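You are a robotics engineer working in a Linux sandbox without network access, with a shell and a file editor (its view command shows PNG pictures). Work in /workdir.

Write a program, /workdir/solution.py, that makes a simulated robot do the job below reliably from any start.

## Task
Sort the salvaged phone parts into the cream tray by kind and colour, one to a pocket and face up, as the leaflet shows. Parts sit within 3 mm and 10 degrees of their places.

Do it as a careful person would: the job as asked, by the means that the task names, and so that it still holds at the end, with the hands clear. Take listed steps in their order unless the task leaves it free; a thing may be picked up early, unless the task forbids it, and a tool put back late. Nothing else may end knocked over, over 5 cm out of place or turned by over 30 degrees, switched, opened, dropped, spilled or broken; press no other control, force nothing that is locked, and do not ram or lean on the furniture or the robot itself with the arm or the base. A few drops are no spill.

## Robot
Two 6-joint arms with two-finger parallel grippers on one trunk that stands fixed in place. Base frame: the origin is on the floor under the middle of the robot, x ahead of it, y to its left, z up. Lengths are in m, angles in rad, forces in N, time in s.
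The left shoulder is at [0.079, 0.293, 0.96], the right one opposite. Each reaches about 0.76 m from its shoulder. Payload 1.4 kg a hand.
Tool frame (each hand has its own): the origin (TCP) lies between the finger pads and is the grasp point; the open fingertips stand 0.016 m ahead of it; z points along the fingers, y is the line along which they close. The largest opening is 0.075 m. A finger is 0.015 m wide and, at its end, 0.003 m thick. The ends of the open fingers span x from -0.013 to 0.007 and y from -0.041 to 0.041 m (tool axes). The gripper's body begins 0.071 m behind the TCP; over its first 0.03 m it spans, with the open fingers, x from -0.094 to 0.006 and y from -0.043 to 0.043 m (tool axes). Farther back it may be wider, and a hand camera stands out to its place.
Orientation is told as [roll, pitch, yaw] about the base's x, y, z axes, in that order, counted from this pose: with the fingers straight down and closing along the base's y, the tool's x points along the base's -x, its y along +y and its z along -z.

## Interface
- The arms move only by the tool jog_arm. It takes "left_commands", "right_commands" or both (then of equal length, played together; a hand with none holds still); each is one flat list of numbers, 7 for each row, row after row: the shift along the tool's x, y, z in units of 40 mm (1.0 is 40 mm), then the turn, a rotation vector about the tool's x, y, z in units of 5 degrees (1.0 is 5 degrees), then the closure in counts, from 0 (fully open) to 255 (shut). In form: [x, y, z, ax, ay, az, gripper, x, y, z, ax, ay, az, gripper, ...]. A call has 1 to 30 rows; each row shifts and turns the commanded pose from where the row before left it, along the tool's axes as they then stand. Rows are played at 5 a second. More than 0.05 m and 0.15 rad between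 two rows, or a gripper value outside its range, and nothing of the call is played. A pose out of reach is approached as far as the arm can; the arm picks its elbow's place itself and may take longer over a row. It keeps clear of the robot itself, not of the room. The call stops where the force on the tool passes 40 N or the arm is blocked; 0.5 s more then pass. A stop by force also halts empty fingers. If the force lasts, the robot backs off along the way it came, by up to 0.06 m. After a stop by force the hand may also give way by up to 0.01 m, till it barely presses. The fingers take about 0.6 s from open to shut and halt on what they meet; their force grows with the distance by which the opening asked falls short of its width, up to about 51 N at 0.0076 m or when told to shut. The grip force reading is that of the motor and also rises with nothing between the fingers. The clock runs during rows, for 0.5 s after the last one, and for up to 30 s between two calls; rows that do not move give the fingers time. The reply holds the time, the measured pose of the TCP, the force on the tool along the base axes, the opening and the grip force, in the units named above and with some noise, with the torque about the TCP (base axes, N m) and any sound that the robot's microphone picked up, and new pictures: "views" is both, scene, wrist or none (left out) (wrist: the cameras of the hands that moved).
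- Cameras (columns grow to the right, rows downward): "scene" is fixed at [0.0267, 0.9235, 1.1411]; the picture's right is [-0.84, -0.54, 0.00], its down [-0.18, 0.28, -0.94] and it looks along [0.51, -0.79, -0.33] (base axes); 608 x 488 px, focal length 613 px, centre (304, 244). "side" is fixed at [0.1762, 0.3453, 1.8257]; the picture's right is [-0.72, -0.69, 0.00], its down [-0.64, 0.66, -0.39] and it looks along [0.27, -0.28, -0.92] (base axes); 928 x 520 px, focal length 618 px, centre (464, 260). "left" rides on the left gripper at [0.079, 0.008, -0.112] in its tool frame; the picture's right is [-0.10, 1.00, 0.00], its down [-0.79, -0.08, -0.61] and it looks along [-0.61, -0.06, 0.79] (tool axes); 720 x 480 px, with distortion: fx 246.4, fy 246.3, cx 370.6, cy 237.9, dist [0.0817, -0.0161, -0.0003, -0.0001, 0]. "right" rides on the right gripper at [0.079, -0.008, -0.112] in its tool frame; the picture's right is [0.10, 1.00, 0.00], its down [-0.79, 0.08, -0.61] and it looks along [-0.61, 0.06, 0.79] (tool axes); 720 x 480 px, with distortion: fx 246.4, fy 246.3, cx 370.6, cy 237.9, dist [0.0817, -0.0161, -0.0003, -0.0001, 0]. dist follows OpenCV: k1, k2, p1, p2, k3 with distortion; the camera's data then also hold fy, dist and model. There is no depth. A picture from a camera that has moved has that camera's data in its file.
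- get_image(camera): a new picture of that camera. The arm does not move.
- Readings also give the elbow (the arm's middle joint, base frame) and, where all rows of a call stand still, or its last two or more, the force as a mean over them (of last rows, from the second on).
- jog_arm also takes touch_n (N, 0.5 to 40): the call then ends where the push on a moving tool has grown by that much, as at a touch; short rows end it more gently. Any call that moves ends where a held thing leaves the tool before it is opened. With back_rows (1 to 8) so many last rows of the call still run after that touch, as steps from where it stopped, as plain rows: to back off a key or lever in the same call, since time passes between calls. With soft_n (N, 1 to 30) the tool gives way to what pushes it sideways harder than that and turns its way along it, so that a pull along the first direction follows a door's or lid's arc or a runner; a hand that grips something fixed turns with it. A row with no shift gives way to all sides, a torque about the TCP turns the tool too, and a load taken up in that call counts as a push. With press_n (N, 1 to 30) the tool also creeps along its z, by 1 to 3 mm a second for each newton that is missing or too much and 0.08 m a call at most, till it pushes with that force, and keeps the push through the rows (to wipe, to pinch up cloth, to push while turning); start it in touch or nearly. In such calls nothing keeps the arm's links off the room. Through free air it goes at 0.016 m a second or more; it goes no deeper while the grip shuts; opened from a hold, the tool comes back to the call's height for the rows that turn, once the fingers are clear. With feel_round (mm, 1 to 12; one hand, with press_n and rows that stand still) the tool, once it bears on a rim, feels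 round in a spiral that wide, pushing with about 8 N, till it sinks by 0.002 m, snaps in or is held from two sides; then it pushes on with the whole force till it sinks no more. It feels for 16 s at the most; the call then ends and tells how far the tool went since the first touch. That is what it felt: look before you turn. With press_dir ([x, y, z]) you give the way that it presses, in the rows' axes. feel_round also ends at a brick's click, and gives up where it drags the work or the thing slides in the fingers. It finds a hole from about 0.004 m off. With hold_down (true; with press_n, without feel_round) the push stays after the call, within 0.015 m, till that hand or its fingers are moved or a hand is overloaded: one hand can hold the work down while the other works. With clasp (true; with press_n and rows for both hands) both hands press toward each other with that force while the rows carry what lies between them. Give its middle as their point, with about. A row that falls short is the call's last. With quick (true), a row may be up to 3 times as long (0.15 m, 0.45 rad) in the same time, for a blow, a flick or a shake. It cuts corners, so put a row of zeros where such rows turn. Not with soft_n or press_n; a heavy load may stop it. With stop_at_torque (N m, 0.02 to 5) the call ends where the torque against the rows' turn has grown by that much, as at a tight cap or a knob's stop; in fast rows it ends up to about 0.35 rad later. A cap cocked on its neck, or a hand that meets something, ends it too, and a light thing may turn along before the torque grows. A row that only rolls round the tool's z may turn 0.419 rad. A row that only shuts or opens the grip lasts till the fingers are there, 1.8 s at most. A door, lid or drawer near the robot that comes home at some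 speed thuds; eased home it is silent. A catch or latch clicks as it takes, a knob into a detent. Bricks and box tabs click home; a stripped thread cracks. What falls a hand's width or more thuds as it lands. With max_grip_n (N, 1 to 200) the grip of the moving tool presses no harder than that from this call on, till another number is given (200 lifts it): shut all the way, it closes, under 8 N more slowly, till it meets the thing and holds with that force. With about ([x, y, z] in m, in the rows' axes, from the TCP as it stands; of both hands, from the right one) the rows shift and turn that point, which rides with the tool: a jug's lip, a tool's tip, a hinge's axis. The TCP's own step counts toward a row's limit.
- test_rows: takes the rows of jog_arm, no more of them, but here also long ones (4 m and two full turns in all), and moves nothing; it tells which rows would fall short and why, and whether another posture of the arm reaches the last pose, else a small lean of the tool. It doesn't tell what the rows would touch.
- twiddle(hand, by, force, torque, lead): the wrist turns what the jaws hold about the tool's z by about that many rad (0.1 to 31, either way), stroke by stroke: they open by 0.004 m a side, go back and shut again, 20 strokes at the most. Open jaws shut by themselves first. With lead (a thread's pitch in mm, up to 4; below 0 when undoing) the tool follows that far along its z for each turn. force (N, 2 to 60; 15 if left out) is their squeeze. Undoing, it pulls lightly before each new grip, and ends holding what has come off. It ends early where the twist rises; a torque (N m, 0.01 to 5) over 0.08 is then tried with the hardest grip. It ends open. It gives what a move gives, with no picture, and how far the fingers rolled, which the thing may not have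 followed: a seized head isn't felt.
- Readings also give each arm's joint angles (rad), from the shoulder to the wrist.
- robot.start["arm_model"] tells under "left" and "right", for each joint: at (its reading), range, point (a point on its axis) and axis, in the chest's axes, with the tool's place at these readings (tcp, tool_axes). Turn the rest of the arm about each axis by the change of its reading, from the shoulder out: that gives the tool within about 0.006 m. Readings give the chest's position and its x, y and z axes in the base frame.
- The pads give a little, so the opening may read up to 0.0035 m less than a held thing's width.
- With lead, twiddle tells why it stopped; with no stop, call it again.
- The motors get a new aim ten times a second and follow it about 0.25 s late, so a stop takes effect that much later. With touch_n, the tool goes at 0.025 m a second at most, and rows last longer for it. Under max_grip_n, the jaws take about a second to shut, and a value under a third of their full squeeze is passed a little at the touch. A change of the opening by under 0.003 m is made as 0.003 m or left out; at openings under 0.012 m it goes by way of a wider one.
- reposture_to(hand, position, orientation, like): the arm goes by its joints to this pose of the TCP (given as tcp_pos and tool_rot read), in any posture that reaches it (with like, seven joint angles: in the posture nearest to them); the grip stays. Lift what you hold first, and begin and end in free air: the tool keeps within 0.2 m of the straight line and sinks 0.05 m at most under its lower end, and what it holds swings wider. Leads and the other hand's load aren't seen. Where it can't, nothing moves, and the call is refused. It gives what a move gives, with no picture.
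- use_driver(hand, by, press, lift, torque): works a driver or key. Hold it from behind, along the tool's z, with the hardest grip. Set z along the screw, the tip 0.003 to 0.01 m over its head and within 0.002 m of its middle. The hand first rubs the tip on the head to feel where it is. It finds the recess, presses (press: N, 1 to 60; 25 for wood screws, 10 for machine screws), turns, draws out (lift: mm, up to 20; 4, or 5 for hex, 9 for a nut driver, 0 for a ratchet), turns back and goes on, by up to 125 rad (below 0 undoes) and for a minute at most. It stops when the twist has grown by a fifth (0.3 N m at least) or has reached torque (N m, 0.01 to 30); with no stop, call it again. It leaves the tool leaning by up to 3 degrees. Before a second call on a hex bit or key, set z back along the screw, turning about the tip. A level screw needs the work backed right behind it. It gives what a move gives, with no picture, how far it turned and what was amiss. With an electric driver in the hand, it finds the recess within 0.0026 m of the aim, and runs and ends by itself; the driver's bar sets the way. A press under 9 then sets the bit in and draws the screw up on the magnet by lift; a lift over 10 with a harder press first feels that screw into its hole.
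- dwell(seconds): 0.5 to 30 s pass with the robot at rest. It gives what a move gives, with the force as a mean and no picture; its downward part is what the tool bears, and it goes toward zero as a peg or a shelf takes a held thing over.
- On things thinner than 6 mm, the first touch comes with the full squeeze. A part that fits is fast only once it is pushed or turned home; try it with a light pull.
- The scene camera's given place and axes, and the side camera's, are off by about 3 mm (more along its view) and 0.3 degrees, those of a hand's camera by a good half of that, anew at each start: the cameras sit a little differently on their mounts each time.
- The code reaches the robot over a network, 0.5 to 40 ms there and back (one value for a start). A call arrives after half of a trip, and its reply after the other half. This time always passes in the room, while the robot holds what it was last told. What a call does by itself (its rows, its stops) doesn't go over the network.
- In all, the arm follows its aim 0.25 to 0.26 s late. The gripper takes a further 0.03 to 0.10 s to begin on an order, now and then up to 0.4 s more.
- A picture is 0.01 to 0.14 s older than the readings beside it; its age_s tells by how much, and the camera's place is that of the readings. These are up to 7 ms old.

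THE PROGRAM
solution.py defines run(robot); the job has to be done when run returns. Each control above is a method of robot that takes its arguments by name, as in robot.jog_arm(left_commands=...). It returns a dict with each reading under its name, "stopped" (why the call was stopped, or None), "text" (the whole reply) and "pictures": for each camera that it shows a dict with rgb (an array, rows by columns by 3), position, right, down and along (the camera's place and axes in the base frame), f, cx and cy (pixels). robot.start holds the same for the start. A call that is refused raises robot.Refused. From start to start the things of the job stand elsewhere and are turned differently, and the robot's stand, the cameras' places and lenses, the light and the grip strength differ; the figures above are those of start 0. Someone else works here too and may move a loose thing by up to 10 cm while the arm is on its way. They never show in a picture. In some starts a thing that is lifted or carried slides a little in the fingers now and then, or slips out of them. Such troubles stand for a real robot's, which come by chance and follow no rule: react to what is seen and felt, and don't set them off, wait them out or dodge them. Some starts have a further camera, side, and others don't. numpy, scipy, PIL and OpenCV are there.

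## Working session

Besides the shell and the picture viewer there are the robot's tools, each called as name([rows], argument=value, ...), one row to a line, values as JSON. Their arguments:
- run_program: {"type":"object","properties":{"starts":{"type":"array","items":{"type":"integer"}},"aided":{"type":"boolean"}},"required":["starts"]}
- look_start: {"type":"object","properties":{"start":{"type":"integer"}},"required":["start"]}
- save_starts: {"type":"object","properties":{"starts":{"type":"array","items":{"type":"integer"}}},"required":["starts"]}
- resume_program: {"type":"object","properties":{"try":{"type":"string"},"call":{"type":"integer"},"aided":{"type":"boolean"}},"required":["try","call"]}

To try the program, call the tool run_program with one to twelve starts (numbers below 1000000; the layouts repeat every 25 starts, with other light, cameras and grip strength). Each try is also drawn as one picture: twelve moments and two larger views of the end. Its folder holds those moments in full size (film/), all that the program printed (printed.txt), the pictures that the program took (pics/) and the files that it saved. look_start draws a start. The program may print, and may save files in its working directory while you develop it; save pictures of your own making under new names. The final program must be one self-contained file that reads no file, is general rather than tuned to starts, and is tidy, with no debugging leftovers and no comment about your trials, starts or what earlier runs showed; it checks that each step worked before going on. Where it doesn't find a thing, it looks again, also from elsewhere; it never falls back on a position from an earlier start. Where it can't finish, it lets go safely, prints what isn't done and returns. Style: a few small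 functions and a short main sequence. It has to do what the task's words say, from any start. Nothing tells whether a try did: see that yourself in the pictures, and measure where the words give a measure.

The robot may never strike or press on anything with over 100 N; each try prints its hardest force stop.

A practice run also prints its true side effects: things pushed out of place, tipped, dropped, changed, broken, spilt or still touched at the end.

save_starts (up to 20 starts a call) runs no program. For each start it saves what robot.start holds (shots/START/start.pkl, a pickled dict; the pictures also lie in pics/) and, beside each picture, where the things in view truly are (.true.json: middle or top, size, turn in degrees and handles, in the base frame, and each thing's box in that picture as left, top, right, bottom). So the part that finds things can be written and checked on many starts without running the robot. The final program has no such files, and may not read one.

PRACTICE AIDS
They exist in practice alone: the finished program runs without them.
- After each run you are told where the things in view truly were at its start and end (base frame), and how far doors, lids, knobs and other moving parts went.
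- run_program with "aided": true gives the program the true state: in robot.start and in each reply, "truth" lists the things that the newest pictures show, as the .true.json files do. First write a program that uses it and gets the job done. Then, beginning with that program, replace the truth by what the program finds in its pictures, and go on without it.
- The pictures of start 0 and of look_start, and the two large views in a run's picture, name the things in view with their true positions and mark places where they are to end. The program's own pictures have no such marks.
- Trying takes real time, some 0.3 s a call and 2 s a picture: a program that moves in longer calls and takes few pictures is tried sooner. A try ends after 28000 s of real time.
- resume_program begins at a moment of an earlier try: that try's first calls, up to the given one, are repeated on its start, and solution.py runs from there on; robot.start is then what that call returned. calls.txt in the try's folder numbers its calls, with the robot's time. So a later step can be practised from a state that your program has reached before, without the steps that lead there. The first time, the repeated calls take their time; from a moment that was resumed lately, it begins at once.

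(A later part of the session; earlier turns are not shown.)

```bash
cd /workdir/dev; cat p1_geometry.py p2_vision.py
```

```text
"""Sorts the phone parts into the tray. All places are told from the middle of the tray's floor, where it is first seen."""
from copy import copy
from dataclasses import dataclass, replace
from functools import cached_property
from itertools import islice, product

import cv2
import numpy as np
from scipy.optimize import linprog
from scipy.spatial.transform import Rotation

MM = 1e-3
norm, inv = np.linalg.norm, np.linalg.inv


# ---------------------------------------------------------------- geometry

def unit(v):
    return v / (norm(v, axis=-1, keepdims=True) + 1e-12)


def turn(v):
    return Rotation.from_rotvec(v).as_matrix()


def pose(p, R=np.eye(3)):
    T = np.eye(4)
    T[:3, :3], T[:3, 3] = R, p
    return T


def level(p, yaw=0.0):
    return pose(p, turn([0, 0, yaw]))


def heading(T):
    return np.arctan2(-T[0, 1], T[1, 1])


def flattened(T, z=0):
    return level([*T[:2, 3], z], heading(T))


def apply(T, P):
    return P @ T[:3, :3].T + T[:3, 3]


def moved(T, d):
    return pose(T[:3, 3] + d[:3], turn(d[3:]) @ T[:3, :3])


def raised(T, dz):
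    return pose([0, 0, dz]) @ T


def diff(A, B):
    return np.r_[(A - B)[:3, 3], Rotation.from_matrix(A[:3, :3] @ B[:3, :3].T).as_rotvec()]


def gap(A, B):
    return norm((A - B)[:2, 3])


def rect(x0, x1, y0, y1):
    return np.array([(x0, y0), (x1, y0), (x1, y1), (x0, y1)], float)


def disc(r, x=0, y=0, n=16):
    a = (np.arange(n) + 0.5) * 2 * np.pi / n
    return np.c_[x + r * np.cos(a), y + r * np.sin(a)]


def rounded(x, y, r):
    corners = disc(r, n=24)
    return corners + np.sign(corners) * [x - r, y - r]


def edges(poly, z, inside=(0, 0, 0), depth=0, style=0, step=2.0):
    """Edge points of a polygon in mm: place, tangent, depth of the side below, style, and how the colour inside differs, if known."""
    rows = []
    for a, b, step in zip(poly, np.roll(poly, -1, 0), np.resize(step, len(poly))):
        n = max(1, int(norm(b - a) / step))
        rows += [[*(a + (b - a) * (i + 0.5) / n) * MM, z * MM, *(b - a) / norm(b - a), 0, depth * MM, style, *inside] for i in range(n)]
    return np.array(rows)


def placed(T, E):
    return np.c_[apply(T, E[:, :3]), E[:, 3:6] @ T[:3, :3].T, E[:, 6:]]


def cells(P):
    """The index of points in a map of the whole table."""
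    return tuple(np.clip(np.rint(P[..., :2] / MM).astype(int) + np.array(MAP) // 2, 0, np.array(MAP) - 1).T)


def paint(canvas, poly, T, value):
    """Fills a polygon (mm, in the frame T) on a map with a pixel for each mm and the origin at its middle."""
    xy = (poly @ T[:2, :2].T + T[:2, 3] / MM + np.array(canvas.shape) // 2)[:, ::-1]
    return cv2.fillPoly(canvas, [(xy * 16).round().astype(np.int32)], float(value), shift=4)


# ---------------------------------------------------------------- the things on the table (sizes in mm)

@dataclass(eq=False)
class Kind:
    name: str
    size: tuple
    edges: np.ndarray
    mark: np.ndarray  # the edges of what is printed in its pocket
    face: float  # the height of the face that is looked for, with its tinted shape, the holes in that, and spots to take its colour from
    tinted: np.ndarray
    holes: tuple
    spots: np.ndarray
    hues: dict = None  # log red / green and log blue / green
    symmetry: int = 1
    grip_at: tuple = (0, 0)  # where to take it by its ends, and by its sides
    flats: tuple = (7, 7)  # half the length of the faces there
    tips: tuple = (-2.5, 0.8)  # the best and the greatest height of the fingertips over its underside
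    tumbled: bool = False
    steepest: float = 0.7  # the greatest lean of the hand at which its place between the fingers is seen well

    @property
    def tall(self):
        return self.size[2] > 5


PLATE = np.array([(-11.5, -19.8), (-8.5, -22), (2, -22), (2, -12), (11.5, -12), (11.5, 3.7), (8, 3.7), (8, 15), (3, 15), (3, 22), (-11.5, 22)])
SHIELD, PORT = rect(-10.6, -2.3, 13.8, 21.7), rect(-11.5, -4.1, -4.5, 4.5)
WINDOW, RECESS, FRAME = rect(-5.4, 5.4, -15.4, 1.2), rect(-5.4, 5.4, 3.3, 15.6), rounded(16, 16, 8.2)
LINE, FACING, DYED = 1, 2, 3  # styles of edge: a printed line, one that shows only from its own side, the end of the part's own colour
DARK, LIGHT, GOLD, LENS, ORANGE = (-0.6, -0.6, -0.5), (0.6, 0.6, 0.5), (0.9, 0.4, -0.3), (-0.3, 0.3, 1.1), (0.75, 0, -0.75)
DYES = {'red': (0.91, 0.27, 0.32), 'yellow': (0.77, 0.59, 0.24), 'purple': (0.6, 0.39, 0.7)}
BOARD = Kind('board', (23, 44, 3.2),
             np.vstack([edges(PLATE, 0.7, DARK, 0.7), edges(SHIELD, 2.9), edges(PORT, 3.1),
                        edges(disc(2.2, -7.4, -9.5, 8), 2.2, GOLD), edges(rect(7.9, 9.5, -8.3, 2.3), 2.4, GOLD, step=2.5)]),
             edges(rect(-5.72, 5.72, -10.95, 10.95), 0, DARK, step=3.7), 1, PLATE, (SHIELD, PORT),
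             np.array([*product((2, 4), range(-9, 14, 3)), *product((-6, -8), (7, 9, 11))]),
             {'blue': (-0.38, 0.3), 'green': (-0.5, -0.48), 'black': (0.02, -0.04)}, grip_at=(-3.5, -4), flats=(5, 7))
HOLDER = Kind('holder', (15, 36, 2),
              np.vstack([edges(rect(-7.3, 7.3, -18, 18), 1.5, depth=1.5, style=DYED, step=[1.2, 2.5]),
                         edges(WINDOW[::-1], 1.5, depth=1.5, style=DYED, step=[1.5, 2.5]), edges(rect(-4.5, 4.5, -15.4, -13), 1, DARK, step=[1.5, 2.5])[7:13]]),
              edges(rect(-3.8, 3.8, -8.95, 8.95), 0, DARK, step=3.5), 1.5, rect(-7.3, 7.3, -18, 18), (WINDOW,),
              np.array([*product((-6, 6), range(-16, 17, 4)), *product((-3, 0, 3), (-16.7, 3, 9, 16))]), {'red': (1.02, 0.1), 'yellow': (0.21, -0.72), 'purple': (0.34, 0.5)}, flats=(7, 18))
BEZEL = Kind('bezel', (32, 32, 3),
             np.vstack([edges(FRAME, 2.3, depth=2.3), edges(disc(9.5, n=24), 3, DARK), edges(disc(3.7, n=10), 3, LENS)]),
             edges(disc(7.44), 0, style=LINE), 3, disc(9.5), (), disc(13.5), symmetry=4, steepest=0.6)
MODULE = Kind('module', (14, 14, 7.5),
              np.vstack([edges(rect(-6.9, 6.9, -6.9, 6.9), 6, depth=6), edges(rect(-6.4, 6.4, -6.4, 6.4), 6, LIGHT, style=FACING),
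                         edges(rect(-7, 7, -7, 7), 0.8, -np.array(GOLD), style=FACING), edges(disc(4.7), 7.3, DARK), edges(disc(2.1, n=10), 7.3, LENS)]),
              edges(disc(2.8), 0, style=LINE), 7.2, disc(1.9), (), disc(6.2), symmetry=4, tips=(2.5, 4), steepest=0.5)
BODY, STRIPE, BASE = rect(-2.6, 3.6, -6.5, 6.5), rect(2.5, 4.4, -6.9, 6.9), rect(-7, 7, -7, 7)
ON_ITS_SIDE = Kind('module', (7.5, 14, 14),
                   np.vstack([edges(BODY, 13.5, depth=13, step=[1.5, 2]), edges(STRIPE, 13.8, ORANGE, step=1.5),
                              [[*corner * MM, z * MM, 0, 0, 1, 0, 0, 0, 0, 0] for corner in BODY for z in (2.5, 5.5, 8.5, 11.5)]]),
                   None, 13.7, rect(3, 4, -7, 7), (), disc(5) * [0, 1], grip_at=(-2, 0), flats=(3, 7), tips=(2, 6), tumbled=True)
MODULE_BACK = Kind('module', (14, 14, 7.5), np.vstack([edges(BASE, 7.5), edges(BASE * 0.95, 7, DARK, 5.5, FACING)]),
                   None, 7.5, BASE, (), disc(5), symmetry=4, tips=(2, 3.5), tumbled=True)
BOARD_BACK = replace(BOARD, edges=edges(PLATE[::-1] * [1, -1], 3.1, DARK, 0.7), face=3.1, tinted=PLATE * [1, -1], holes=(),
                     spots=BOARD.spots * [1, -1], grip_at=(-3.5, 4), tumbled=True)
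BEZEL_BACK = replace(BEZEL, edges=edges(FRAME, 3, depth=2.3), tinted=FRAME, tumbled=True)
HOLDER_BACK = replace(HOLDER, tumbled=True)


@dataclass(eq=False)
class Part:
    """A part where it lies, or as a pocket is to hold it. T is the middle of its underside."""
    kind: Kind
    colour: str
    T: np.ndarray
    trust: float = 1
    perched: bool = False  # on a wall of its pocket, which a single picture may not show

    def __str__(self):
        return f'{self.colour} {self.kind.name}' if self.kind.hues else self.kind.name

    @property
    def edges(self):
        E = self.kind.edges.copy()
        E[E[:, 7] == DYED, 8:] = DYES.get(self.colour, 0)
        return E

    @property
    def top(self):
        return apply(self.T, np.array([0, 0, self.kind.size[2] * MM]))[2]

    def outline(self, margin=0):
        x, y = np.array(self.kind.size[:2]) / 2 + margin
        return rounded(x, y, 2 + margin + 6 * (self.kind.name == 'bezel'))

    def layer(self, z, margin=0, step=0.7):
        """A grid of points over the part, z mm above its underside."""
        x, y = (np.linspace(-half, half, int(2 * half / step) + 2) for half in np.array(self.kind.size[:2]) / 2 + margin)
        return np.stack(np.meshgrid(x, y, z), -1).reshape(-1, 3) * MM

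    def touches(self, other, margin):
        a, b = ((part.outline(margin / 2) @ part.T[:2, :2].T + part.T[:2, 3] / MM).astype(np.float32) for part in (self, other))
        return cv2.intersectConvexConvex(a, b)[0] > 0

    def like(self, other):
        return self.kind.name == other.kind.name and self.colour == other.colour

    def fills(self, pocket):
        twist = abs((heading(inv(pocket.T) @ self.T) * self.kind.symmetry + np.pi) % (2 * np.pi) - np.pi) / self.kind.symmetry
        face_up = self.T[2, 2] > 0.997 and not self.kind.tumbled and not self.perched
        return self.like(pocket) and face_up and twist < 0.16 and gap(self.T, pocket.T) < 0.0021 and self.T[2, 3] < 0.0014

    def hides(self, other):
        """Whether other is only another sighting of this part, or of a piece of it."""
        if other.kind.tall:
            return gap(self.T, other.T) < 0.013 and (self.kind.tall or other.trust < self.trust / 2)
        return gap(self.T, other.T) < (0.012 if other.trust > 0.7 * self.trust else 0.031) and (not self.kind.tall or other.kind is BEZEL)


POCKETS = [Part(kind, colour, pose([x * MM, y * MM, 0])) for kind, colour, x, y in (
    [(BOARD, c, x, y) for c, y in (('blue', 100.3), ('green', 0), ('black', -100.3)) for x in (86.9, 47.8)]
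    + [(HOLDER, c, x, y) for c, x in (('red', -7.35), ('yellow', -42.45), ('purple', -77.55)) for y in (-65.2, -124.35)]
    + [(BEZEL, 'black', x, y) for x in (-17.4, -68.55) for y in (43.1, -3.05)]
    + [(MODULE, 'black', x, y) for x in (-17.4, -68.55) for y in (135.5, 97.3)])]
TABLE, MAT_TOP, RIB_TOP, WALL = -7 * MM, -4 * MM, 3 * MM, 3 * MM
MAP = (641, 1201)
RIM, FLOOR = rounded(114.5, 173.5, 30), rounded(102, 160, 18)
TERRACES = [(RIM, 0.01)] + [(rounded(103 + 1.5 * k, 161 + 1.5 * k, 14 + 3 * k), 0.0027 * k) for k in (3, 2, 1, 0)]  # the tray's sloping wall
DIVIDERS = [rect(18, 24.5, -165, 165), rect(-108, 20, 70, 76.5), rect(-108, 20, -35.5, -29)]
MAT, RIBS = rounded(160, 95, 12), [rect(-148, 156, y - 9, y + 9) for y in (-46, 46)]


# ---------------------------------------------------------------- pictures

def finger_edges(width):
    lines = np.array([[(-11, 0.05, 9.3), (-26, 0.45, -7.5)], [(6.3, 3.9, 9), (6.3, 7.6, -11)], [(6.3, 10.3, -19), (6.3, 19.6, -41)]]) * MM
    return np.array([[*(a + (b - a) * t), *(b - a) / norm(b - a), 0, 0, 0, 0, 0] for side in (1, -1)
                     for a, b in (lines + [0, width / 2, 0]) * [1, side, 1] for t in np.linspace(0, 1, 12)])


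def gripper_hulls(width):
    finger = np.array([(7, 0, 16), (7, 4, 16), (-8, 0, 15), (7, 9, -14), (-30, 0, -14)]) * MM
    root = np.array([(7, 0, -14), (7, 9, -14), (-30, 0, -14), (7, 26, -57), (7, 26, -75), (-60, 0, -45), (-60, 0, -75), (7, 0, -75)]) * MM
    body = np.array(list(product((12, -94), (-50, 50), (-70, -150)))) * MM
    return [(h + [0, width / 2, 0]) * [1, s, 1] for h in (finger, root) for s in (1, -1)] + [body]


def sample(img, uv):
    uv = uv.astype(np.float32)
    return cv2.remap(img, uv[..., 0], uv[..., 1], cv2.INTER_CUBIC if img.dtype == np.float32 else cv2.INTER_NEAREST)


class View:
    """A hand camera's picture, with its pose T, the tray's pose if T was taken from that, and a mask of what the gripper leaves free."""

    def __init__(self, picture, mount=None, width=0, balance=1):
        axes = np.array([picture[k] for k in ('right', 'down', 'along')]).T
        self.lens, self.T = picture, pose(picture['position'], Rotation.from_matrix(axes).as_matrix())
        self.img = cv2.GaussianBlur(np.float32(picture['rgb'] * balance), (0, 0), 0.6)
        self.tray, self.free = None, np.ones(self.img.shape[:2], np.uint8)
        for hull in gripper_hulls(width) if mount is not None else []:
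            cv2.fillConvexPoly(self.free, cv2.convexHull(self.pixels(hull, mount).round().astype(np.int32)), 0)
        self.free = cv2.erode(self.free, np.ones((3, 3)), borderValue=0)

    def pixels(self, P, T=None):
        T = self.T if T is None else T
        q = (P - T[:3, 3]) @ T[:3, :3]
        x, y = np.moveaxis(q[..., :2] / np.maximum(q[..., 2:], 1e-2), -1, 0)
        k1, k2, p1, p2, _ = self.lens['dist']
        r2 = np.minimum(x * x + y * y, 3.6)
        d = 1 + k1 * r2 + k2 * r2 * r2
        x, y = x * d + 2 * p1 * x * y + p2 * (r2 + 2 * x * x), y * d + p1 * (r2 + 2 * y * y) + 2 * p2 * x * y
        return np.stack([self.lens['f'] * x + self.lens['cx'], self.lens['fy'] * y + self.lens['cy']], -1)

    def shows(self, E):
        """Which of these points are in sight."""
        return sample(self.free, self.pixels(E[None, :, :3]))[0] > 0

    def steepness(self, P):
        """The sine of the angle at which the camera looks down on points."""
        sight = self.T[:3, 3] - P
        return sight[..., 2] / norm(sight, axis=-1)

    def shows_well(self, part):
        return self.shows(placed(part.T, part.kind.edges)).mean() > 0.85 and self.steepness(part.T[:3, 3]) > 0.42

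    def from_above(self, middle, shape):
        """The picture as a map of the level plane through middle, a pixel to the mm, and where that map is of use."""
        xs, ys = ((np.arange(n) - n // 2) * MM for n in shape)
        P = middle + np.stack(np.broadcast_arrays(xs[:, None], ys, 0), -1)
        uv = self.pixels(P)
        return np.maximum(sample(self.img, uv), 0), sample(self.free, uv) * (norm(P - self.T[:3, 3], axis=2) < 0.3)

    @cached_property
    def chart(self):
        """The middle of a map of what lies ahead of the camera, the logarithms of its red, green and blue, and where it is of use."""
        middle = np.r_[self.T[:2, 3] + 0.1 * self.T[:2, 2], 0.003]
        img, valid = self.from_above(middle, (341, 421))
        return middle, np.moveaxis(np.log(img + 12), 2, 0), valid > 0

    def profiles(self, E, T, shifts):
        """Edge strength across each visible model edge, and how far a change of T shifts that edge."""
        P, t = E[:, :3].copy(), E[:, 3:6]
        sight = apply(inv(T), self.T[:3, 3]) - P
        facing = (sight * np.cross(t, [0, 0, 1])).sum(1) / norm(sight, axis=1)
        P[:, 2] -= (facing > 0) * E[:, 6]
        P = apply(T, P)
        uv = self.pixels(P)
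        D = np.stack([self.pixels(P + step) - uv for step in np.eye(3) * 1e-5], 2) * 1e5
        n = unit(np.einsum('ijk,ik->ij', D, t @ T[:3, :3].T)[:, ::-1] * [1, -1])
        g = np.einsum('ij,ijk->ik', n, D)
        across = np.arange(shifts[0] - 2, shifts[-1] + 2.1, 0.5)
        colours = sample(self.img, uv[:, None] + across[:, None] * n[:, None])
        step, outside = colours[:, 5:-3] - colours[:, 3:-5], unit(colours[:, :3].mean(1) + 1)
        dye = unit(E[:, 8:] - outside * (E[:, 8:] * outside).sum(1, keepdims=True))  # a contrast that is blind to shadows on the ground
        contrast = np.where(E[:, 7:8] == DYED, 2.2 * dye - 0.22 * outside, E[:, 8:])
        step = np.where(E[:, 8:].any(1)[:, None], np.einsum('ijk,ik->ij', step, contrast), norm(step, axis=2))
        line = (colours[:, 8:] + colours[:, :-8] - 2 * colours[:, 4:-4]).mean(2)
        seen = (sample(self.free, uv[None])[0] > 0) & ((E[:, 7] != FACING) | (facing > 0.2))
        return np.maximum(np.where(E[:, 7:8] == LINE, line, step), 0)[seen], np.c_[g, np.cross(P - T[:3, 3], g)][seen]


def search(S, J, shifts, sigma):
    """The change of pose, sampled within about sigma, that puts the most edges on strong ones."""
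    S, best, dice = S / (S + 30), np.zeros(6), np.random.default_rng(0)
    for spread in (1.3, 0.5, 0.25, 0.12):
        D = best + dice.normal(size=(800, 6)) * sigma * spread
        D[0] = best
        k = np.clip((D @ J.T - shifts[0]) * 2 + 0.5, 0, len(shifts) - 1).astype(int)
        best = D[(S[np.arange(len(S)), k].mean(1) - 0.002 * ((D / sigma) ** 2).sum(1)).argmax()]
    return best


def nearest_peaks(S, shifts):
    peaks = np.where((S[:, 1:-1] >= S[:, 2:]) & (S[:, 1:-1] > S[:, :-2]), S[:, 1:-1], 0)
    i, k = np.arange(len(S)), (peaks * np.exp(-(shifts[1:-1] / shifts[-1]) ** 2)).argmax(1)
    a, b, c = S[i, k], S[i, k + 1], S[i, k + 2]
    return shifts[k + 1] + 0.25 * np.clip((a - c) / np.minimum(a - 2 * b + c, -1e-6), -1, 1), np.clip((peaks[i, k] - 6) / 14, 0, 1)


def fit(E, prior, views, sigma, reaches=(8, 3, 2, 1.5)):
    """Moves an edge model onto the pictures. Gives its pose, the share of edges that agree, and the information matrix."""
    T, sigma = prior, np.array(sigma)
    stiffness = np.diag(sigma ** -2)
    for reach in reaches:
        shifts = np.arange(-reach, reach + 0.1, 0.5)
        S, J = (np.vstack(a) for a in zip(*[view.profiles(E, T, shifts) for view in views]))
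        if len(S) < 8:
            return prior, 0, np.zeros((6, 6))
        if reach > 4:
            T = moved(T, search(S, J, shifts, sigma))
            continue
        e, weight = nearest_peaks(S, shifts)
        d = np.zeros(6)
        for scale in (0.6, 0.4, 0.3, 0.25):
            w = weight / (1 + ((e - J @ d) / (scale * reach)) ** 2) ** 2 / 0.5 ** 2
            H = J.T @ (w[:, None] * J)
            d = np.linalg.solve(H + stiffness, J.T @ (w * e) - stiffness @ diff(T, prior))
        T = moved(T, d)
    return T, (weight * np.exp(-((e - J @ d) / 0.7) ** 2)).sum() / max(len(S), 20), H


# ---------------------------------------------------------------- finding things

LYING, RESTING = [0.002, 0.002, 0.002, 0.05, 0.05, 0.12], [0.001, 0.001, 0.0008, 0.02, 0.02, 0.1]


def matches(feature, valid, poly, holes, yaws, least):
    """Poses on a map at which the feature is high in a shape and low around it, with their correlation, the best first."""
    half, scores = int(norm(poly, axis=1).max() + 4), []
    feature, valid = (cv2.copyMakeBorder(m.astype(np.float32), *[half] * 4, cv2.BORDER_CONSTANT) for m in (feature, valid))
    for yaw in yaws:
        T = level([0, 0, 0], yaw)
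        shape = paint(np.zeros((2 * half + 1,) * 2, np.float32), poly, T, 1)
        window = cv2.dilate(shape, np.ones((7, 7)))
        for hole in holes:
            paint(shape, hole, T, 0)
        n = window.sum()
        shape = (shape - shape.sum() / n) * window
        both, mean, square = (cv2.matchTemplate(m, t / n, cv2.TM_CCORR) for m, t in ((feature, shape), (feature, window), (feature ** 2, window)))
        scores.append(both / np.sqrt((square - mean ** 2 + 0.02) * (shape ** 2).sum() / n))
    best, which = np.max(scores, 0) * valid[half:-half, half:-half], np.argmax(scores, 0)
    peaks = np.argwhere((best == cv2.dilate(best, np.ones((13, 13)))) & (best > least))
    return [(level([*(p - np.array(best.shape) // 2) * MM, 0], yaws[which[*p]]), best[*p]) for p in sorted(peaks, key=lambda p: -best[*p])]


def colour_of(kind, T, view):
    """The colour of a part of this kind at T, or None if the picture shows something else there. Bezels and modules count as black."""
    def logs(spots):
        return np.log(np.maximum(sample(view.img, view.pixels(apply(T, np.c_[spots, [kind.face] * len(spots)] * MM))[None])[0], 0) + 12)

    def off(seen, hue):
        return norm(seen[:, ::2] - seen[:, 1:2] - hue, axis=1)

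    seen = logs(kind.spots)
    if kind.hues:
        votes = {colour: (np.minimum(off(seen, hue), off(seen, np.multiply(hue, 1.4))) < 0.14 + 0.3 * norm(hue)).mean()
                 for colour, hue in kind.hues.items()}
        return max(votes, key=votes.get) if max(votes.values()) > 0.2 else None
    if kind is BEZEL_BACK:
        right = np.vstack([logs(kind.spots * r) for r in (0.2, 0.55, 0.9)]).std(0).max() < 0.08 and off(seen, 0).mean() < 0.3
    elif kind is MODULE_BACK:
        right = (np.median(seen, 0) @ [[1, 0], [0, 1], [-1, -1]] > [1.06, 0.65]).all()
    elif kind is ON_ITS_SIDE:
        right = off(seen, 0).mean() < 0.25 and (np.median(logs(kind.spots + [3.4, 0]) - seen, 0) @ [[1, 1], [0, 0], [0, -1]] > 0.35).all()
    else:
        lens, ring, body = (logs(kind.spots * r) for r in (0.14, 0.54, 0.95))
        plain = np.percentile(off(ring, 0), 75) < 0.25 and ((body - ring).mean(1) > 0.15).mean() > 0.7
        right = plain and (np.median(lens, 0) - np.percentile(ring, 30, 0)) @ [-0.5, -0.5, 1] > 0.08
    return 'black' if right else None


def shows_recess(view, holder):
    """Whether a picture shows a wall of the recess that tells a holder's face from its back."""
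    T, dips = fit(holder.edges, holder.T, [view], LYING)[0], []
    for a, b in zip(RECESS, np.roll(RECESS, -1, 0)):
        P = np.linspace(a, b, 14)[2:-2] + np.arange(-1.5, 4, 0.25)[:, None, None] * unit(b - a)[::-1] * [-1, 1]
        across = np.log(sample(view.img, view.pixels(apply(T, np.insert(P, 2, HOLDER.face, 2) * MM))).mean(1).clip(0) + 8)
        dips.append((np.minimum(across[:8], across[14:]) - across[6:14]).max())
    return max(dips) > 0.12


def slid(T, eye, z):
    """The pose that the eye sees in the same direction at the height z."""
    return pose(eye + (T[:3, 3] - eye) * (z - eye[2]) / (T[2, 3] - eye[2]), T[:3, :3])


def resting(part, T, ground):
    """The pose in which a part at T comes to rest on the ground."""
    P = part.layer(0, -1.2, 2.5) @ T[:3, :3].T
    *slope, z = linprog([0, 0, 1], -np.c_[P[:, :2], np.ones(len(P))], -ground[cells(P + T[:3, 3])], bounds=(-0.8, 0.8)).x
    R = Rotation.align_vectors([[*-np.array(slope), 1]], [T[:3, 2]])[0].as_matrix()
    return pose([*T[:2, 3], z], R @ T[:3, :3])


def refit(part, T, like, view, sigma):
    """Fits a part from the height and tilt of the pose like, with its face where the picture shows that of T."""
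    face = np.array([0, 0, part.kind.face * MM])
    T = slid(pose(apply(T, face), like[:3, :3]), view.T[:3, 3], apply(like, face)[2]) @ pose(-face)
    return fit(part.edges, T, [view], sigma, (5, 3, 2, 1.5))[:2]


def aslant(part, T, view, ground):
    """The best fit for a part that may lie on something unknown. A module is too small to show its distance: tipped, it is taken to touch the ground."""
    tilts = [(0, 0), *disc(0.35, n=6), *disc(0.7, n=10)]
    likes = [T] + [pose([0, 0, z], turn([*tilt, 0]) @ turn([0, 0, heading(T) + yaw]))
                   for z, tilt, yaw in product((-0.002, 0.004), tilts, (0, 0.8) if part.kind is MODULE else (0,))]
    best = max((refit(part, T, like, view, [0.002] * 3 + [0.1, 0.1, 0.25]) for like in likes), key=lambda f: f[1])[0]
    best, share = max((refit(part, best, raised(best, dz), view, LYING) for dz in (-0.003, 0, 0.003)), key=lambda f: f[1])
    if part.kind is MODULE and best[2, 2] < 0.94:
        underside = apply(best, part.layer(0))
        best = refit(part, best, raised(best, ground[cells(underside)].min() - underside[:, 2].min()), view, RESTING)[0]
    same = [best @ level([0, 0, 0], yaw) for yaw in np.radians(range(0, 360, 360 // part.kind.symmetry))]
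    return max(same, key=lambda S: S[:3, 0] @ T[:3, 0]), share


def locate(part, view, ground, spread, enough):
    """A part's pose near part.T and the share of its edges that agree. It rests on the ground, unless not enough of them agree with that."""
    T = fit(part.edges, part.T, [view], [spread, spread, 0.001, 0.02, 0.02, 0.1], (max(5, spread * 3000), 5, 3, 2, 1.5))[0]
    rests = [resting(part, moved(T, [*shift, 0, 0, 0, 0]), ground) for shift in [(0, 0), *disc(0.003, n=6), *disc(0.007, n=8)]]
    firsts = [refit(part, T, rest, view, RESTING)[0] for rest in {tuple(np.rint(rest[2] * [12, 12, 0, 700])): rest for rest in rests}.values()]
    best = max((refit(part, S, resting(part, S, ground), view, RESTING) for S in firsts), key=lambda f: f[1] + 0.06 * (f[0][2, 2] > 0.999))
    free = aslant(part, T, view, ground) if best[1] < enough else best
    return free if free[1] > max(best[1] + 0.12, 0.56) else best


def patches(view, ground, kind, feature, least):
    """The poses on the ground, well in sight, at which a feature of the view's chart has the shape of a part, with how well that matches."""
    middle, _, valid = view.chart
    yaws = np.radians([0] if kind in (BEZEL, MODULE) else np.arange(0, 360 / kind.symmetry, 12))
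    for T, score in matches(np.where(valid, feature - np.median(feature[valid]), 0), valid, kind.tinted, kind.holes, yaws, least)[:30]:
        T = pose(middle) @ T
        for _ in range(2):
            T = slid(T, view.T[:3, 3], ground[cells(T[:3, 3])] + kind.face * MM)
        if view.shows_well(Part(kind, None, T := raised(T, -kind.face * MM))):
            yield T, score


def best_turn(part, view, turns, sigma, reaches):
    starts = [part.T @ level([0, 0, 0], yaw) for yaw in np.radians(turns)]
    return max((fit(part.edges, T, [view], sigma, (*reaches, 5, 3, 2, 1.5))[:2] for T in starts), key=lambda f: f[1])


def find_parts(view, ground, lost):
    """The parts that a picture seems to show, each with how well its shape matched. The kinds named as lost may also lie tumbled."""
    (red, green, blue), found = view.chart[1], []
    ungreen = 2 * red - 5.2 * green + 2.8 * blue
    features = [(BOARD, -blue, 0.38), (BOARD, ungreen, 0.38), (BOARD_BACK, -blue, 0.5), (BOARD_BACK, ungreen, 0.5),
                (HOLDER, red - np.minimum(green, blue), 0.35),
                (BEZEL, -green, 0.38), (BEZEL_BACK, -2 * green, 0.5), (BEZEL_BACK, 4 * (blue - red), 0.5), (BEZEL_BACK, red - blue, 0.5),
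                (MODULE, 3 * blue - 1.5 * (red + green), 0.29), (ON_ITS_SIDE, 2 * red - 1.2 * blue, 0.3), (MODULE_BACK, red - blue, 0.5)]
    for kind, feature, least in features:
        for T, score in patches(view, ground, kind, feature, least) if kind.name in lost or not kind.tumbled else ():
            if colour := colour_of(kind, T, view):
                T, share = best_turn(Part(kind, colour, T), view, (0, 22, 45, 68) if kind in (BEZEL, MODULE) else (0, 180), LYING, ())
                found += [(Part(kind, colour, T, share * score), score)] if share > 0.27 else []
    return sorted(found, key=lambda f: -f[0].trust)


def find_strays(view, ground, sort, known):
    """Like find_parts, for a lost flat part among others: it is tried on the dark patches that the known outlines and poses don't cover."""
    middle, logs, valid = view.chart
    darkness, found = -logs.min(0), []
    for outline, T in known:
        paint(darkness, outline, pose(-middle) @ slid(T, view.T[:3, 3], middle[2]), np.median(darkness[valid]))
    for kind in (BOARD, BOARD_BACK) if sort.kind is BOARD else (sort.kind,):
        for T, score in islice(patches(view, ground, kind, darkness, 0.4), 2):
            part = Part(kind, sort.colour, T, score)
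            part.T, share = best_turn(part, view, (0, 22, 45, 68) if kind is BEZEL else (-20, 0, 20, 160, 180, 200), np.multiply(LYING, 1.5), (10,))
            found += [(part, score)] if share > 0.22 else []
    return found


def find_mat(views):
    """The pose of the blue mat in these pictures, or None."""
    total, count = np.zeros(MAP), np.zeros(MAP)
    for view in views:
        img, valid = view.from_above([0, 0, MAT_TOP], MAP)
        total, count = total + valid * np.log((img[..., 2] + 12) / (img[..., 0] + 12)), count + valid
    if not count.any():
        return None
    blueness = total / np.maximum(count, 1)
    blue = (blueness > np.percentile(blueness[count > 0], 35) + 0.3) & (count > 0)
    for outline in cv2.findContours(cv2.morphologyEx(blue.T.astype(np.uint8), cv2.MORPH_OPEN, np.ones((9, 9))), cv2.RETR_EXTERNAL, cv2.CHAIN_APPROX_SIMPLE)[0]:
        a, b, c, _ = sorted((cv2.boxPoints(cv2.minAreaRect(outline)) - np.array(MAP) // 2) * MM, key=lambda p: p[0])
        if abs(norm(a - b) - 0.19) < 0.012 and norm(c - a) > 0.22:
            yaw = np.arctan((a - b)[0] / (b - a)[1])
            return level([*(a + b) / 2, 0], yaw) @ pose([0.16, 0, 0])
```

```bash
cd /workdir/dev; cat p3_tray.py p4_arm.py
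```

```text
LABELS = {'blue': (-1.1, -0.6, -0.1), 'green': (-1, -0.4, -1), 'black': (-1.4, -1.3, -1.2),
          'red': (-0.2, -1.3, -1.1), 'yellow': (0, -0.2, -0.8), 'purple': (-0.5, -0.9, -0.1)}
CREAM = (1.06, 1, 0.9)
MARKS = np.vstack([placed(pocket.T, pocket.kind.mark) for pocket in POCKETS])


def find_tray(view):
    """The tray's pose in a picture, from its coloured labels, or None."""
    tint = np.log((view.img + 8) / (cv2.medianBlur(view.lens['rgb'], 41) + 8.0))
    count, blobs, stats, centres = cv2.connectedComponentsWithStats((tint.min(2) < -0.45) * view.free)
    pairs = []
    for i in range(1, count):
        if 15 < stats[i, 4] < 1500:
            colour = np.median(tint[blobs == i], 0)
            name = max(LABELS, key=lambda c: colour @ LABELS[c] / norm(LABELS[c]))
            pairs += [(*pocket.T[:3, 3], *centres[i]) for pocket in POCKETS[:12] if pocket.colour == name]
    if len(pairs) < 10:
        return None
    P, uv = np.hsplit(np.array(pairs), [3])
    K = np.array([[view.lens['f'], 0, view.lens['cx']], [0, view.lens['fy'], view.lens['cy']], [0, 0, 1]])
    dist, dice, best = np.array(view.lens['dist']), np.random.default_rng(0), (4, None)
    rays = np.insert(cv2.undistortPoints(uv[:, None].copy(), K, dist)[:, 0], 2, 1, 1) @ view.T[:3, :3].T
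    shifts = -rays * view.T[2, 3] / rays[:, 2:] - P  # true pairs of a label and a blob put the tray in about the same place
    groups = [np.flatnonzero(norm(shifts - shift, axis=1) < 0.035) for shift in shifts]
    for pick in (dice.choice(group, 3, replace=False) for group in groups if len(group) > 4 for _ in range(60)):
        for r, t in zip(*cv2.solveP3P(P[pick], uv[pick], K, dist, cv2.SOLVEPNP_AP3P)[1:]):
            T = view.T @ pose(t.ravel(), turn(np.nan_to_num(r.ravel())))
            if np.trace(T[:3, :3]) > 2.88 and abs(T[2, 3]) < 0.1:
                best = max(best, (np.exp(-((view.pixels(apply(T, P)) - uv) ** 2).sum(1) / 9).sum(), T), key=lambda b: b[0])
    if best[1] is not None:
        T, share, _ = fit(MARKS, best[1], [view], [0.002] * 3 + [0.01] * 3, (6, 3, 2, 1.5))
        return T if share > 0.55 else None


def white_balance(view):
    """The factors for red, green and blue that give the tray's floor its true colour."""
    floor = np.mgrid[-0.09:0.09:0.005, -0.15:0.15:0.005, 0:1].reshape(3, -1).T
    colour = np.median(sample(view.img, view.pixels(floor[None, view.shows(floor)]))[0], 0)
    return np.array(CREAM) * colour[1] / colour


def refind_tray(view, tray, pockets, landmarks):
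    """The pose of a tray that has been shifted, from the dark labels and parts on its floor, or None."""
    img, valid = view.from_above(tray[:3, 3], (441, 561))
    brightness = np.log(img.min(2) + 25)
    feature = np.where(valid, np.minimum(brightness - cv2.medianBlur(np.uint8(brightness * 40), 61) / 40, 0), 0)
    yaws = heading(tray) + np.radians(np.arange(-36, 37, 3))
    guesses = [pose(tray[:3, 3]) @ T for T, _ in matches(feature, np.ones_like(valid), FLOOR, pockets, yaws, 0.02)[:3]]
    for guess in guesses + [flattened(T) for T in [find_tray(view)] if T is not None]:
        T, share, _ = fit(placed(inv(tray), landmarks), guess, [view], [0.003, 0.003, 0.001, 0.005, 0.005, 0.025], (12, 5, 3, 2, 1.5))
        if share > 0.48 and view.shows(placed(T @ inv(tray), landmarks)).sum() > 80:
            return flattened(T)


# ---------------------------------------------------------------- arms

JOINTS = [0, 1, 3, 4, 5, 6]
DOWN = np.diag([-1.0, 1.0, -1.0])
TIP, CAMERA = np.array([0.007, 0, 0.016]), np.array([0.079, 0, -0.112])  # the fingers' foremost corner and the camera, in the tool's frame
BELLY = np.array([(-0.092 * t - 0.008, y, 0.015 - 0.083 * t) for t in np.linspace(0.5, 1, 10) for y in np.linspace(-0.045, 0.045, 15)])  # lowest in a backward lean
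BULK = np.array([(x, y, z) for x, z in ((0.06, -0.15), (-0.1, -0.1)) for y in (-0.02, 0.02)])  # what comes nearest to the trunk
TRUNK, WIDE, GRIP_FORCE = 0.2, 0.075, 12
LAG, SAG = np.array([4.5, 18.5, 8.5, 6, 7, 7]) / 1000, np.array([0, 4, 0, 1, 0, 0]) / 1000  # how far friction and weight keep each joint off its aim
SCATTER, BACKLASH = np.array([2, 3, 4.5, 3, 2.5, 2]) / 1000, 0.0033
# An arm's reading errors: six joint offsets, the hand's pose on the wrist, the size of the backlash, the place of the base.
ERROR_SIGMA = np.r_[[0.015] * 6, [0.005] * 3, [0.04] * 3, 0.4, 0.2, 0.2, 0.005]
FOUND = 0.42  # the share of a model's edges that must agree with a picture
MODEL_NOISE = np.diag(np.square([0.0008] * 3 + [0.0035] * 3))


def hand(tip, yaw=0.0, lean=0.0):
    """The tool's pose with the fingertips at tip, pointing down and, by lean, ahead."""
    R = turn([0, 0, yaw]) @ turn([0, -lean, 0]) @ DOWN
    return pose(np.asarray(tip) - R @ TIP, R)


def hindmost(T):
    return apply(T, BULK)[:, 0].min()


class Arm:
    """One arm. It learns from its camera where the hand truly is, and allows for friction when it moves."""

    def __init__(self, robot, side):
        self.robot, self.side, self.sign = robot, side, 1 if side == 'left' else -1
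        model = robot.start['arm_model'][side]
        chest = pose(robot.start['chest position'], Rotation.from_matrix(np.array(robot.start['chest axes']).T).as_matrix())
        self.zero, self.limits = np.array(model['at'])[JOINTS], np.array(model['range'])[JOINTS]
        self.points, self.axes = apply(chest, np.array(model['point'])[JOINTS]), np.array(model['axis'])[JOINTS] @ chest[:3, :3].T
        self.axes /= norm(self.axes, axis=1, keepdims=True)
        self.tool = chest @ pose(model['tcp'], Rotation.from_matrix(np.array(model['tool_axes']).T).as_matrix())
        self.errors, self.doubt = np.r_[np.zeros(15), -0.727], np.diag(ERROR_SIGMA ** 2)
        self.fix, self.slack, self.opening, self.q, self.parked = np.eye(4), 0.0, WIDE, self.zero, False
        self.read(robot.start)
        self.aim, self.steps, self.urge, self.mishaps, self.balance = self.q, 0, np.zeros(6), [], 1
        self.mount = self.given_mount = inv(self.forward(self.q)[0]) @ View(robot.start['pictures'][side]).T

    def forward(self, q):
        T, axes, points = np.eye(4), [], []
        for R, axis, point in zip(turn(self.axes * (q - self.zero)[:, None]), self.axes, self.points):
            axes.append(T[:3, :3] @ axis)
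            points.append(apply(T, point))
            T = T @ pose(point - R @ point, R)
        T = T @ self.tool
        return T, np.hstack([np.cross(axes, T[:3, 3] - points), axes]).T

    def model(self, q, slack, errors):
        T, J = self.forward(q + errors[:6] + np.eye(6)[0] * slack * (1 + errors[12]))
        return pose(errors[13:]) @ T @ moved(np.eye(4), errors[6:12]), J

    def true(self, q):
        T, J = self.model(q, self.slack, self.errors)
        return self.fix @ T, J

    @property
    def T(self):
        return self.true(self.q)[0]

    @property
    def base(self):
        return self.errors[13:]

    def solve(self, T, place, q):
        for _ in range(15):
            F, J = place(q)
            e = diff(T, F)
            if abs(e).max() < 2e-5:
                return q
            d = np.linalg.solve(J.T @ J + 1e-6 * np.eye(6), J.T @ e)
            q = np.clip(q + d / max(1, abs(d).max() / 0.7), *self.limits.T)

    def joints(self, T, margin=0.015):
        """The readings at which the hand is truly at T with the elbow bent, as a straight arm sways. None if out of reach."""
        dx, dy = (T[:3, 3] - self.base - self.points[0])[:2]
        azimuth = np.arctan2(dy, dx)
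        roll = (heading(T) - azimuth + np.pi) % (2 * np.pi) - np.pi
        q = self.solve(T, self.true, np.array([-azimuth * self.sign, 0.8, 1.4, 0.5, 1.57, roll * self.sign]))
        if q is not None and q[2] > 0.42 + 2 * margin and (abs(q - self.limits.mean(1)) < np.ptp(self.limits, axis=1) / 2 - margin).all():
            return q

    def strain(self, T):
        """How awkward a pose is: infinite near the leaflet, table or trunk and out of reach, and higher where something went wrong before."""
        beyond = apply(T, TIP)[0] - 0.055
        near_leaflet = abs(T[1, 3]) < 0.25 and np.arcsin(T[0, 2]) < min(0.53, max(9 * beyond, 4 * beyond) - 0.02)
        near_table = T[2, 0] < -0.78 or apply(T, BELLY[-15:])[:, 2].min() < 0.018
        near_trunk = hindmost(T) - self.base[0] < TRUNK
        if near_leaflet or near_table or near_trunk or (q := self.joints(T, 0.12)) is None:
            return np.inf
        limits = (abs(2 * (q - self.limits.mean(1)) / np.ptp(self.limits, axis=1)) ** 4).sum() / 2
        return limits + 0.25 / (q[2] - 0.4) + sum(np.exp(-norm(diff(T, M) * [20, 20, 0, 4, 4, 4]) ** 2) for M in self.mishaps)

    def read(self, reply):
        T = pose(reply[self.side + '_tcp_pos'], Rotation.from_euler('xyz', reply[self.side + '_tool_rot']).as_matrix() @ DOWN)
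        q = np.array(reply[self.side + '_joint angles'])[JOINTS]
        F, J = self.forward(q)
        weights = np.array([20, 20, 20, 4, 4, 4])
        q = q + np.linalg.lstsq(np.vstack([J * weights[:, None], np.eye(6)]), np.r_[diff(T, F) * weights, np.zeros(6)], rcond=None)[0]
        self.slack = np.clip(self.slack + self.q[0] - q[0], -BACKLASH, BACKLASH)
        self.q, self.width = q, reply[self.side + '_grip_width']

    def jog(self, steps, **options):
        rows = [float(v) for step in steps for v in (*step, 255 * (1 - self.opening / WIDE))]
        reply = self.robot.jog_arm(**{self.side + '_commands': rows}, views='none', **options)
        self.read(reply)
        if halted := reply['stopped'] or 'out of reach' in reply['text']:
            self.aim, self.steps = self.q, 0
        return not halted

    def drive(self, aim):
        """Takes the commanded pose to that of the joint angles aim, with an even rise or fall and clear of the trunk. False if the arm was halted."""
        A, *rough, B = (self.forward(q)[0] for q in np.linspace(self.aim, aim, 7))
        n = int(max(6 * max(map(gap, [A] + rough, rough + [B])) / 0.035, abs(A - B)[2, 3] / 0.012, abs(aim - self.aim).sum() / 0.14)) + 1
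        path = [self.forward(q)[0] for q in np.linspace(self.aim, aim, n + 1)]
        least = min(TRUNK + 0.005, hindmost(A), hindmost(B))
        path = [pose([max(0, least - hindmost(T)), 0, z - T[2, 3]]) @ T for T, z in zip(path, np.linspace(A[2, 3], B[2, 3], n + 1))]
        steps = [diff(inv(a) @ b, np.eye(4)) / ([0.04] * 3 + [np.radians(5)] * 3) for a, b in zip(path, path[1:] + [B])]
        self.aim = aim
        return all(self.jog(steps[i:i + 30]) for i in range(0, len(steps), 30))

    def step(self, change):
        """Turns the joints by change, allowing for their friction, and learns from the result where the robot's own aim lies."""
        way, before = np.sign(change) * (abs(change) > 0.001), self.q
        urge = np.maximum(self.urge * way, 0)
        if not self.drive(self.q + change + way * (LAG + urge) - SAG):
            return False
        turned = (self.q - before) * way > 0.001
        self.steps, self.urge = self.steps + 1, way * np.minimum(urge + 0.003, 0.018) * ~turned
        self.aim = self.aim + turned * np.clip(self.q + way * LAG - SAG - self.aim, -0.02, 0.02) * max(0.12, 1 / (self.steps + 0.5))
        return True

    def miss(self, T):
        """From the fingertips' pose to theirs at T."""
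        return diff(T @ pose(TIP), self.T @ pose(TIP))

    def go(self, T, within=0.008, tries=4):
        if gap(T, self.T) > 0.05:
            self.fix = np.eye(4)
        for _ in range(tries):
            q = self.joints(T)
            if q is None or not self.step(q - self.q):
                return False
            if norm(self.miss(T)[:3]) < within:
                return True
        return False

    def settle(self, T, within, depth, tries=16):
        """Creeps up on T, to within so much sideways and in height. As a joint that turns stops a little off, it turns few of them."""
        weights = 1 / np.array([within, within, depth, 0.05, 0.05, 0.045])
        if norm(self.miss(T)[3:]) > 0.12 and not self.go(raised(T, 0.01)):
            return False
        for leeway in np.linspace(1, 1.7, tries):
            F, J = self.true(self.q)
            miss = self.miss(T) * weights
            if max(norm(miss[:2]), *abs(miss[2:])) < leeway:
                return True
            J = np.vstack([J[:3] + np.cross(J[3:].T, F[:3, :3] @ TIP).T, J[3:]]) * weights[:, None]
            changes = [np.linalg.pinv(J * used) @ miss * used for used in list(product((0, 1), repeat=6))[1:]]
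            if not self.step(min(changes, key=lambda d: norm(miss - J @ d) ** 2 + norm(J * (SCATTER * (d != 0) + 0.1 * abs(d))) ** 2 / 2)):
                break
        self.steps = 0
        return False

    def shut(self):
        self.opening = 0
        self.jog([np.zeros(6)], max_grip_n=GRIP_FORCE)

    def open(self, by):
        self.opening = min(self.width + by, WIDE)
        self.jog([np.zeros(6)])

    def reckoned(self, view):
        return self.model(view.q, view.slack, self.errors)[0]

    def look(self):
        view = View(self.robot.get_image(camera=self.side)['pictures'][self.side], self.mount, self.width, self.balance)
        q = self.solve(view.T @ inv(self.given_mount), self.forward, self.q)
        view.q, view.slack = self.q if q is None else q, self.slack
        view.T = self.fix @ self.reckoned(view) @ self.mount
        return view

    def find_fingers(self, view):
        """Sets where the camera sits on the hand, from the outlines of the open fingers."""
        bare = View(view.lens)
        bare.T = self.given_mount
        T, share, _ = fit(finger_edges(self.width), np.eye(4), [bare], [0.002] * 3 + [0.003] * 3, (9, 3, 2, 1.5))
        if share > 0.6:
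            view.T = view.T @ inv(self.mount) @ inv(T) @ self.given_mount
            self.mount = inv(T) @ self.given_mount
        return share > 0.6

    def sight(self, view, landmarks):
        """The hand's pose by the landmarks in a picture, the share of them that agree (None if few are in sight) and the information."""
        centre, steepness = pose((view.T @ inv(self.mount))[:3, 3]), view.steepness(landmarks[:, :3]) * view.shows(landmarks)
        landmarks = landmarks[steepness > np.clip(np.sort(steepness)[-80], 0.25, 0.4)]
        if len(landmarks) < 40:
            return None, None, None
        near, far = (fit(placed(inv(centre), landmarks), centre, [view], np.repeat([0.0025, 0.008], 3) * spread, (*reaches, 5, 3, 2, 1.5))
                     for spread, reaches in ((1, [12]), (2, [20, 8])))
        T, share, H = far if far[1] > max(near[1] + 0.15, 0.5 if len(landmarks) > 100 else 0.65) else near
        return centre @ inv(T) @ view.T @ inv(self.mount), share, H

    def learn(self, view, seen, H):
        """Updates the reading errors from a picture that showed the hand's pose with information H. False if they can't explain it."""
        noise, errors = inv(H + np.eye(6)) + MODEL_NOISE, self.errors
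        for _ in range(4):
            F = self.model(view.q, view.slack, errors)[0]
            J = np.array([diff(self.model(view.q, view.slack, errors + d)[0], F) * 1e5 for d in np.eye(16) * 1e-5]).T
            surprise, weight = diff(seen, F) + J @ (errors - self.errors), inv(J @ self.doubt @ J.T + noise)
            gain = self.doubt @ J.T @ weight
            before, errors = errors, self.errors + gain @ surprise
            if abs(errors - before).max() < 0.005:
                break
        if surprise @ weight @ surprise > 40:
            return False
        self.errors, self.doubt = errors, self.doubt - gain @ J @ self.doubt
        return True

    def adopt(self, view, seen, H):
        """Takes the hand's pose from a picture, as far as that tells it better than the readings."""
        F = self.reckoned(view)
        T = moved(F, np.linalg.solve(H + inv(MODEL_NOISE) / 2, H @ diff(seen, F)))
        view.T, self.fix = T @ self.mount, T @ inv(F)
```

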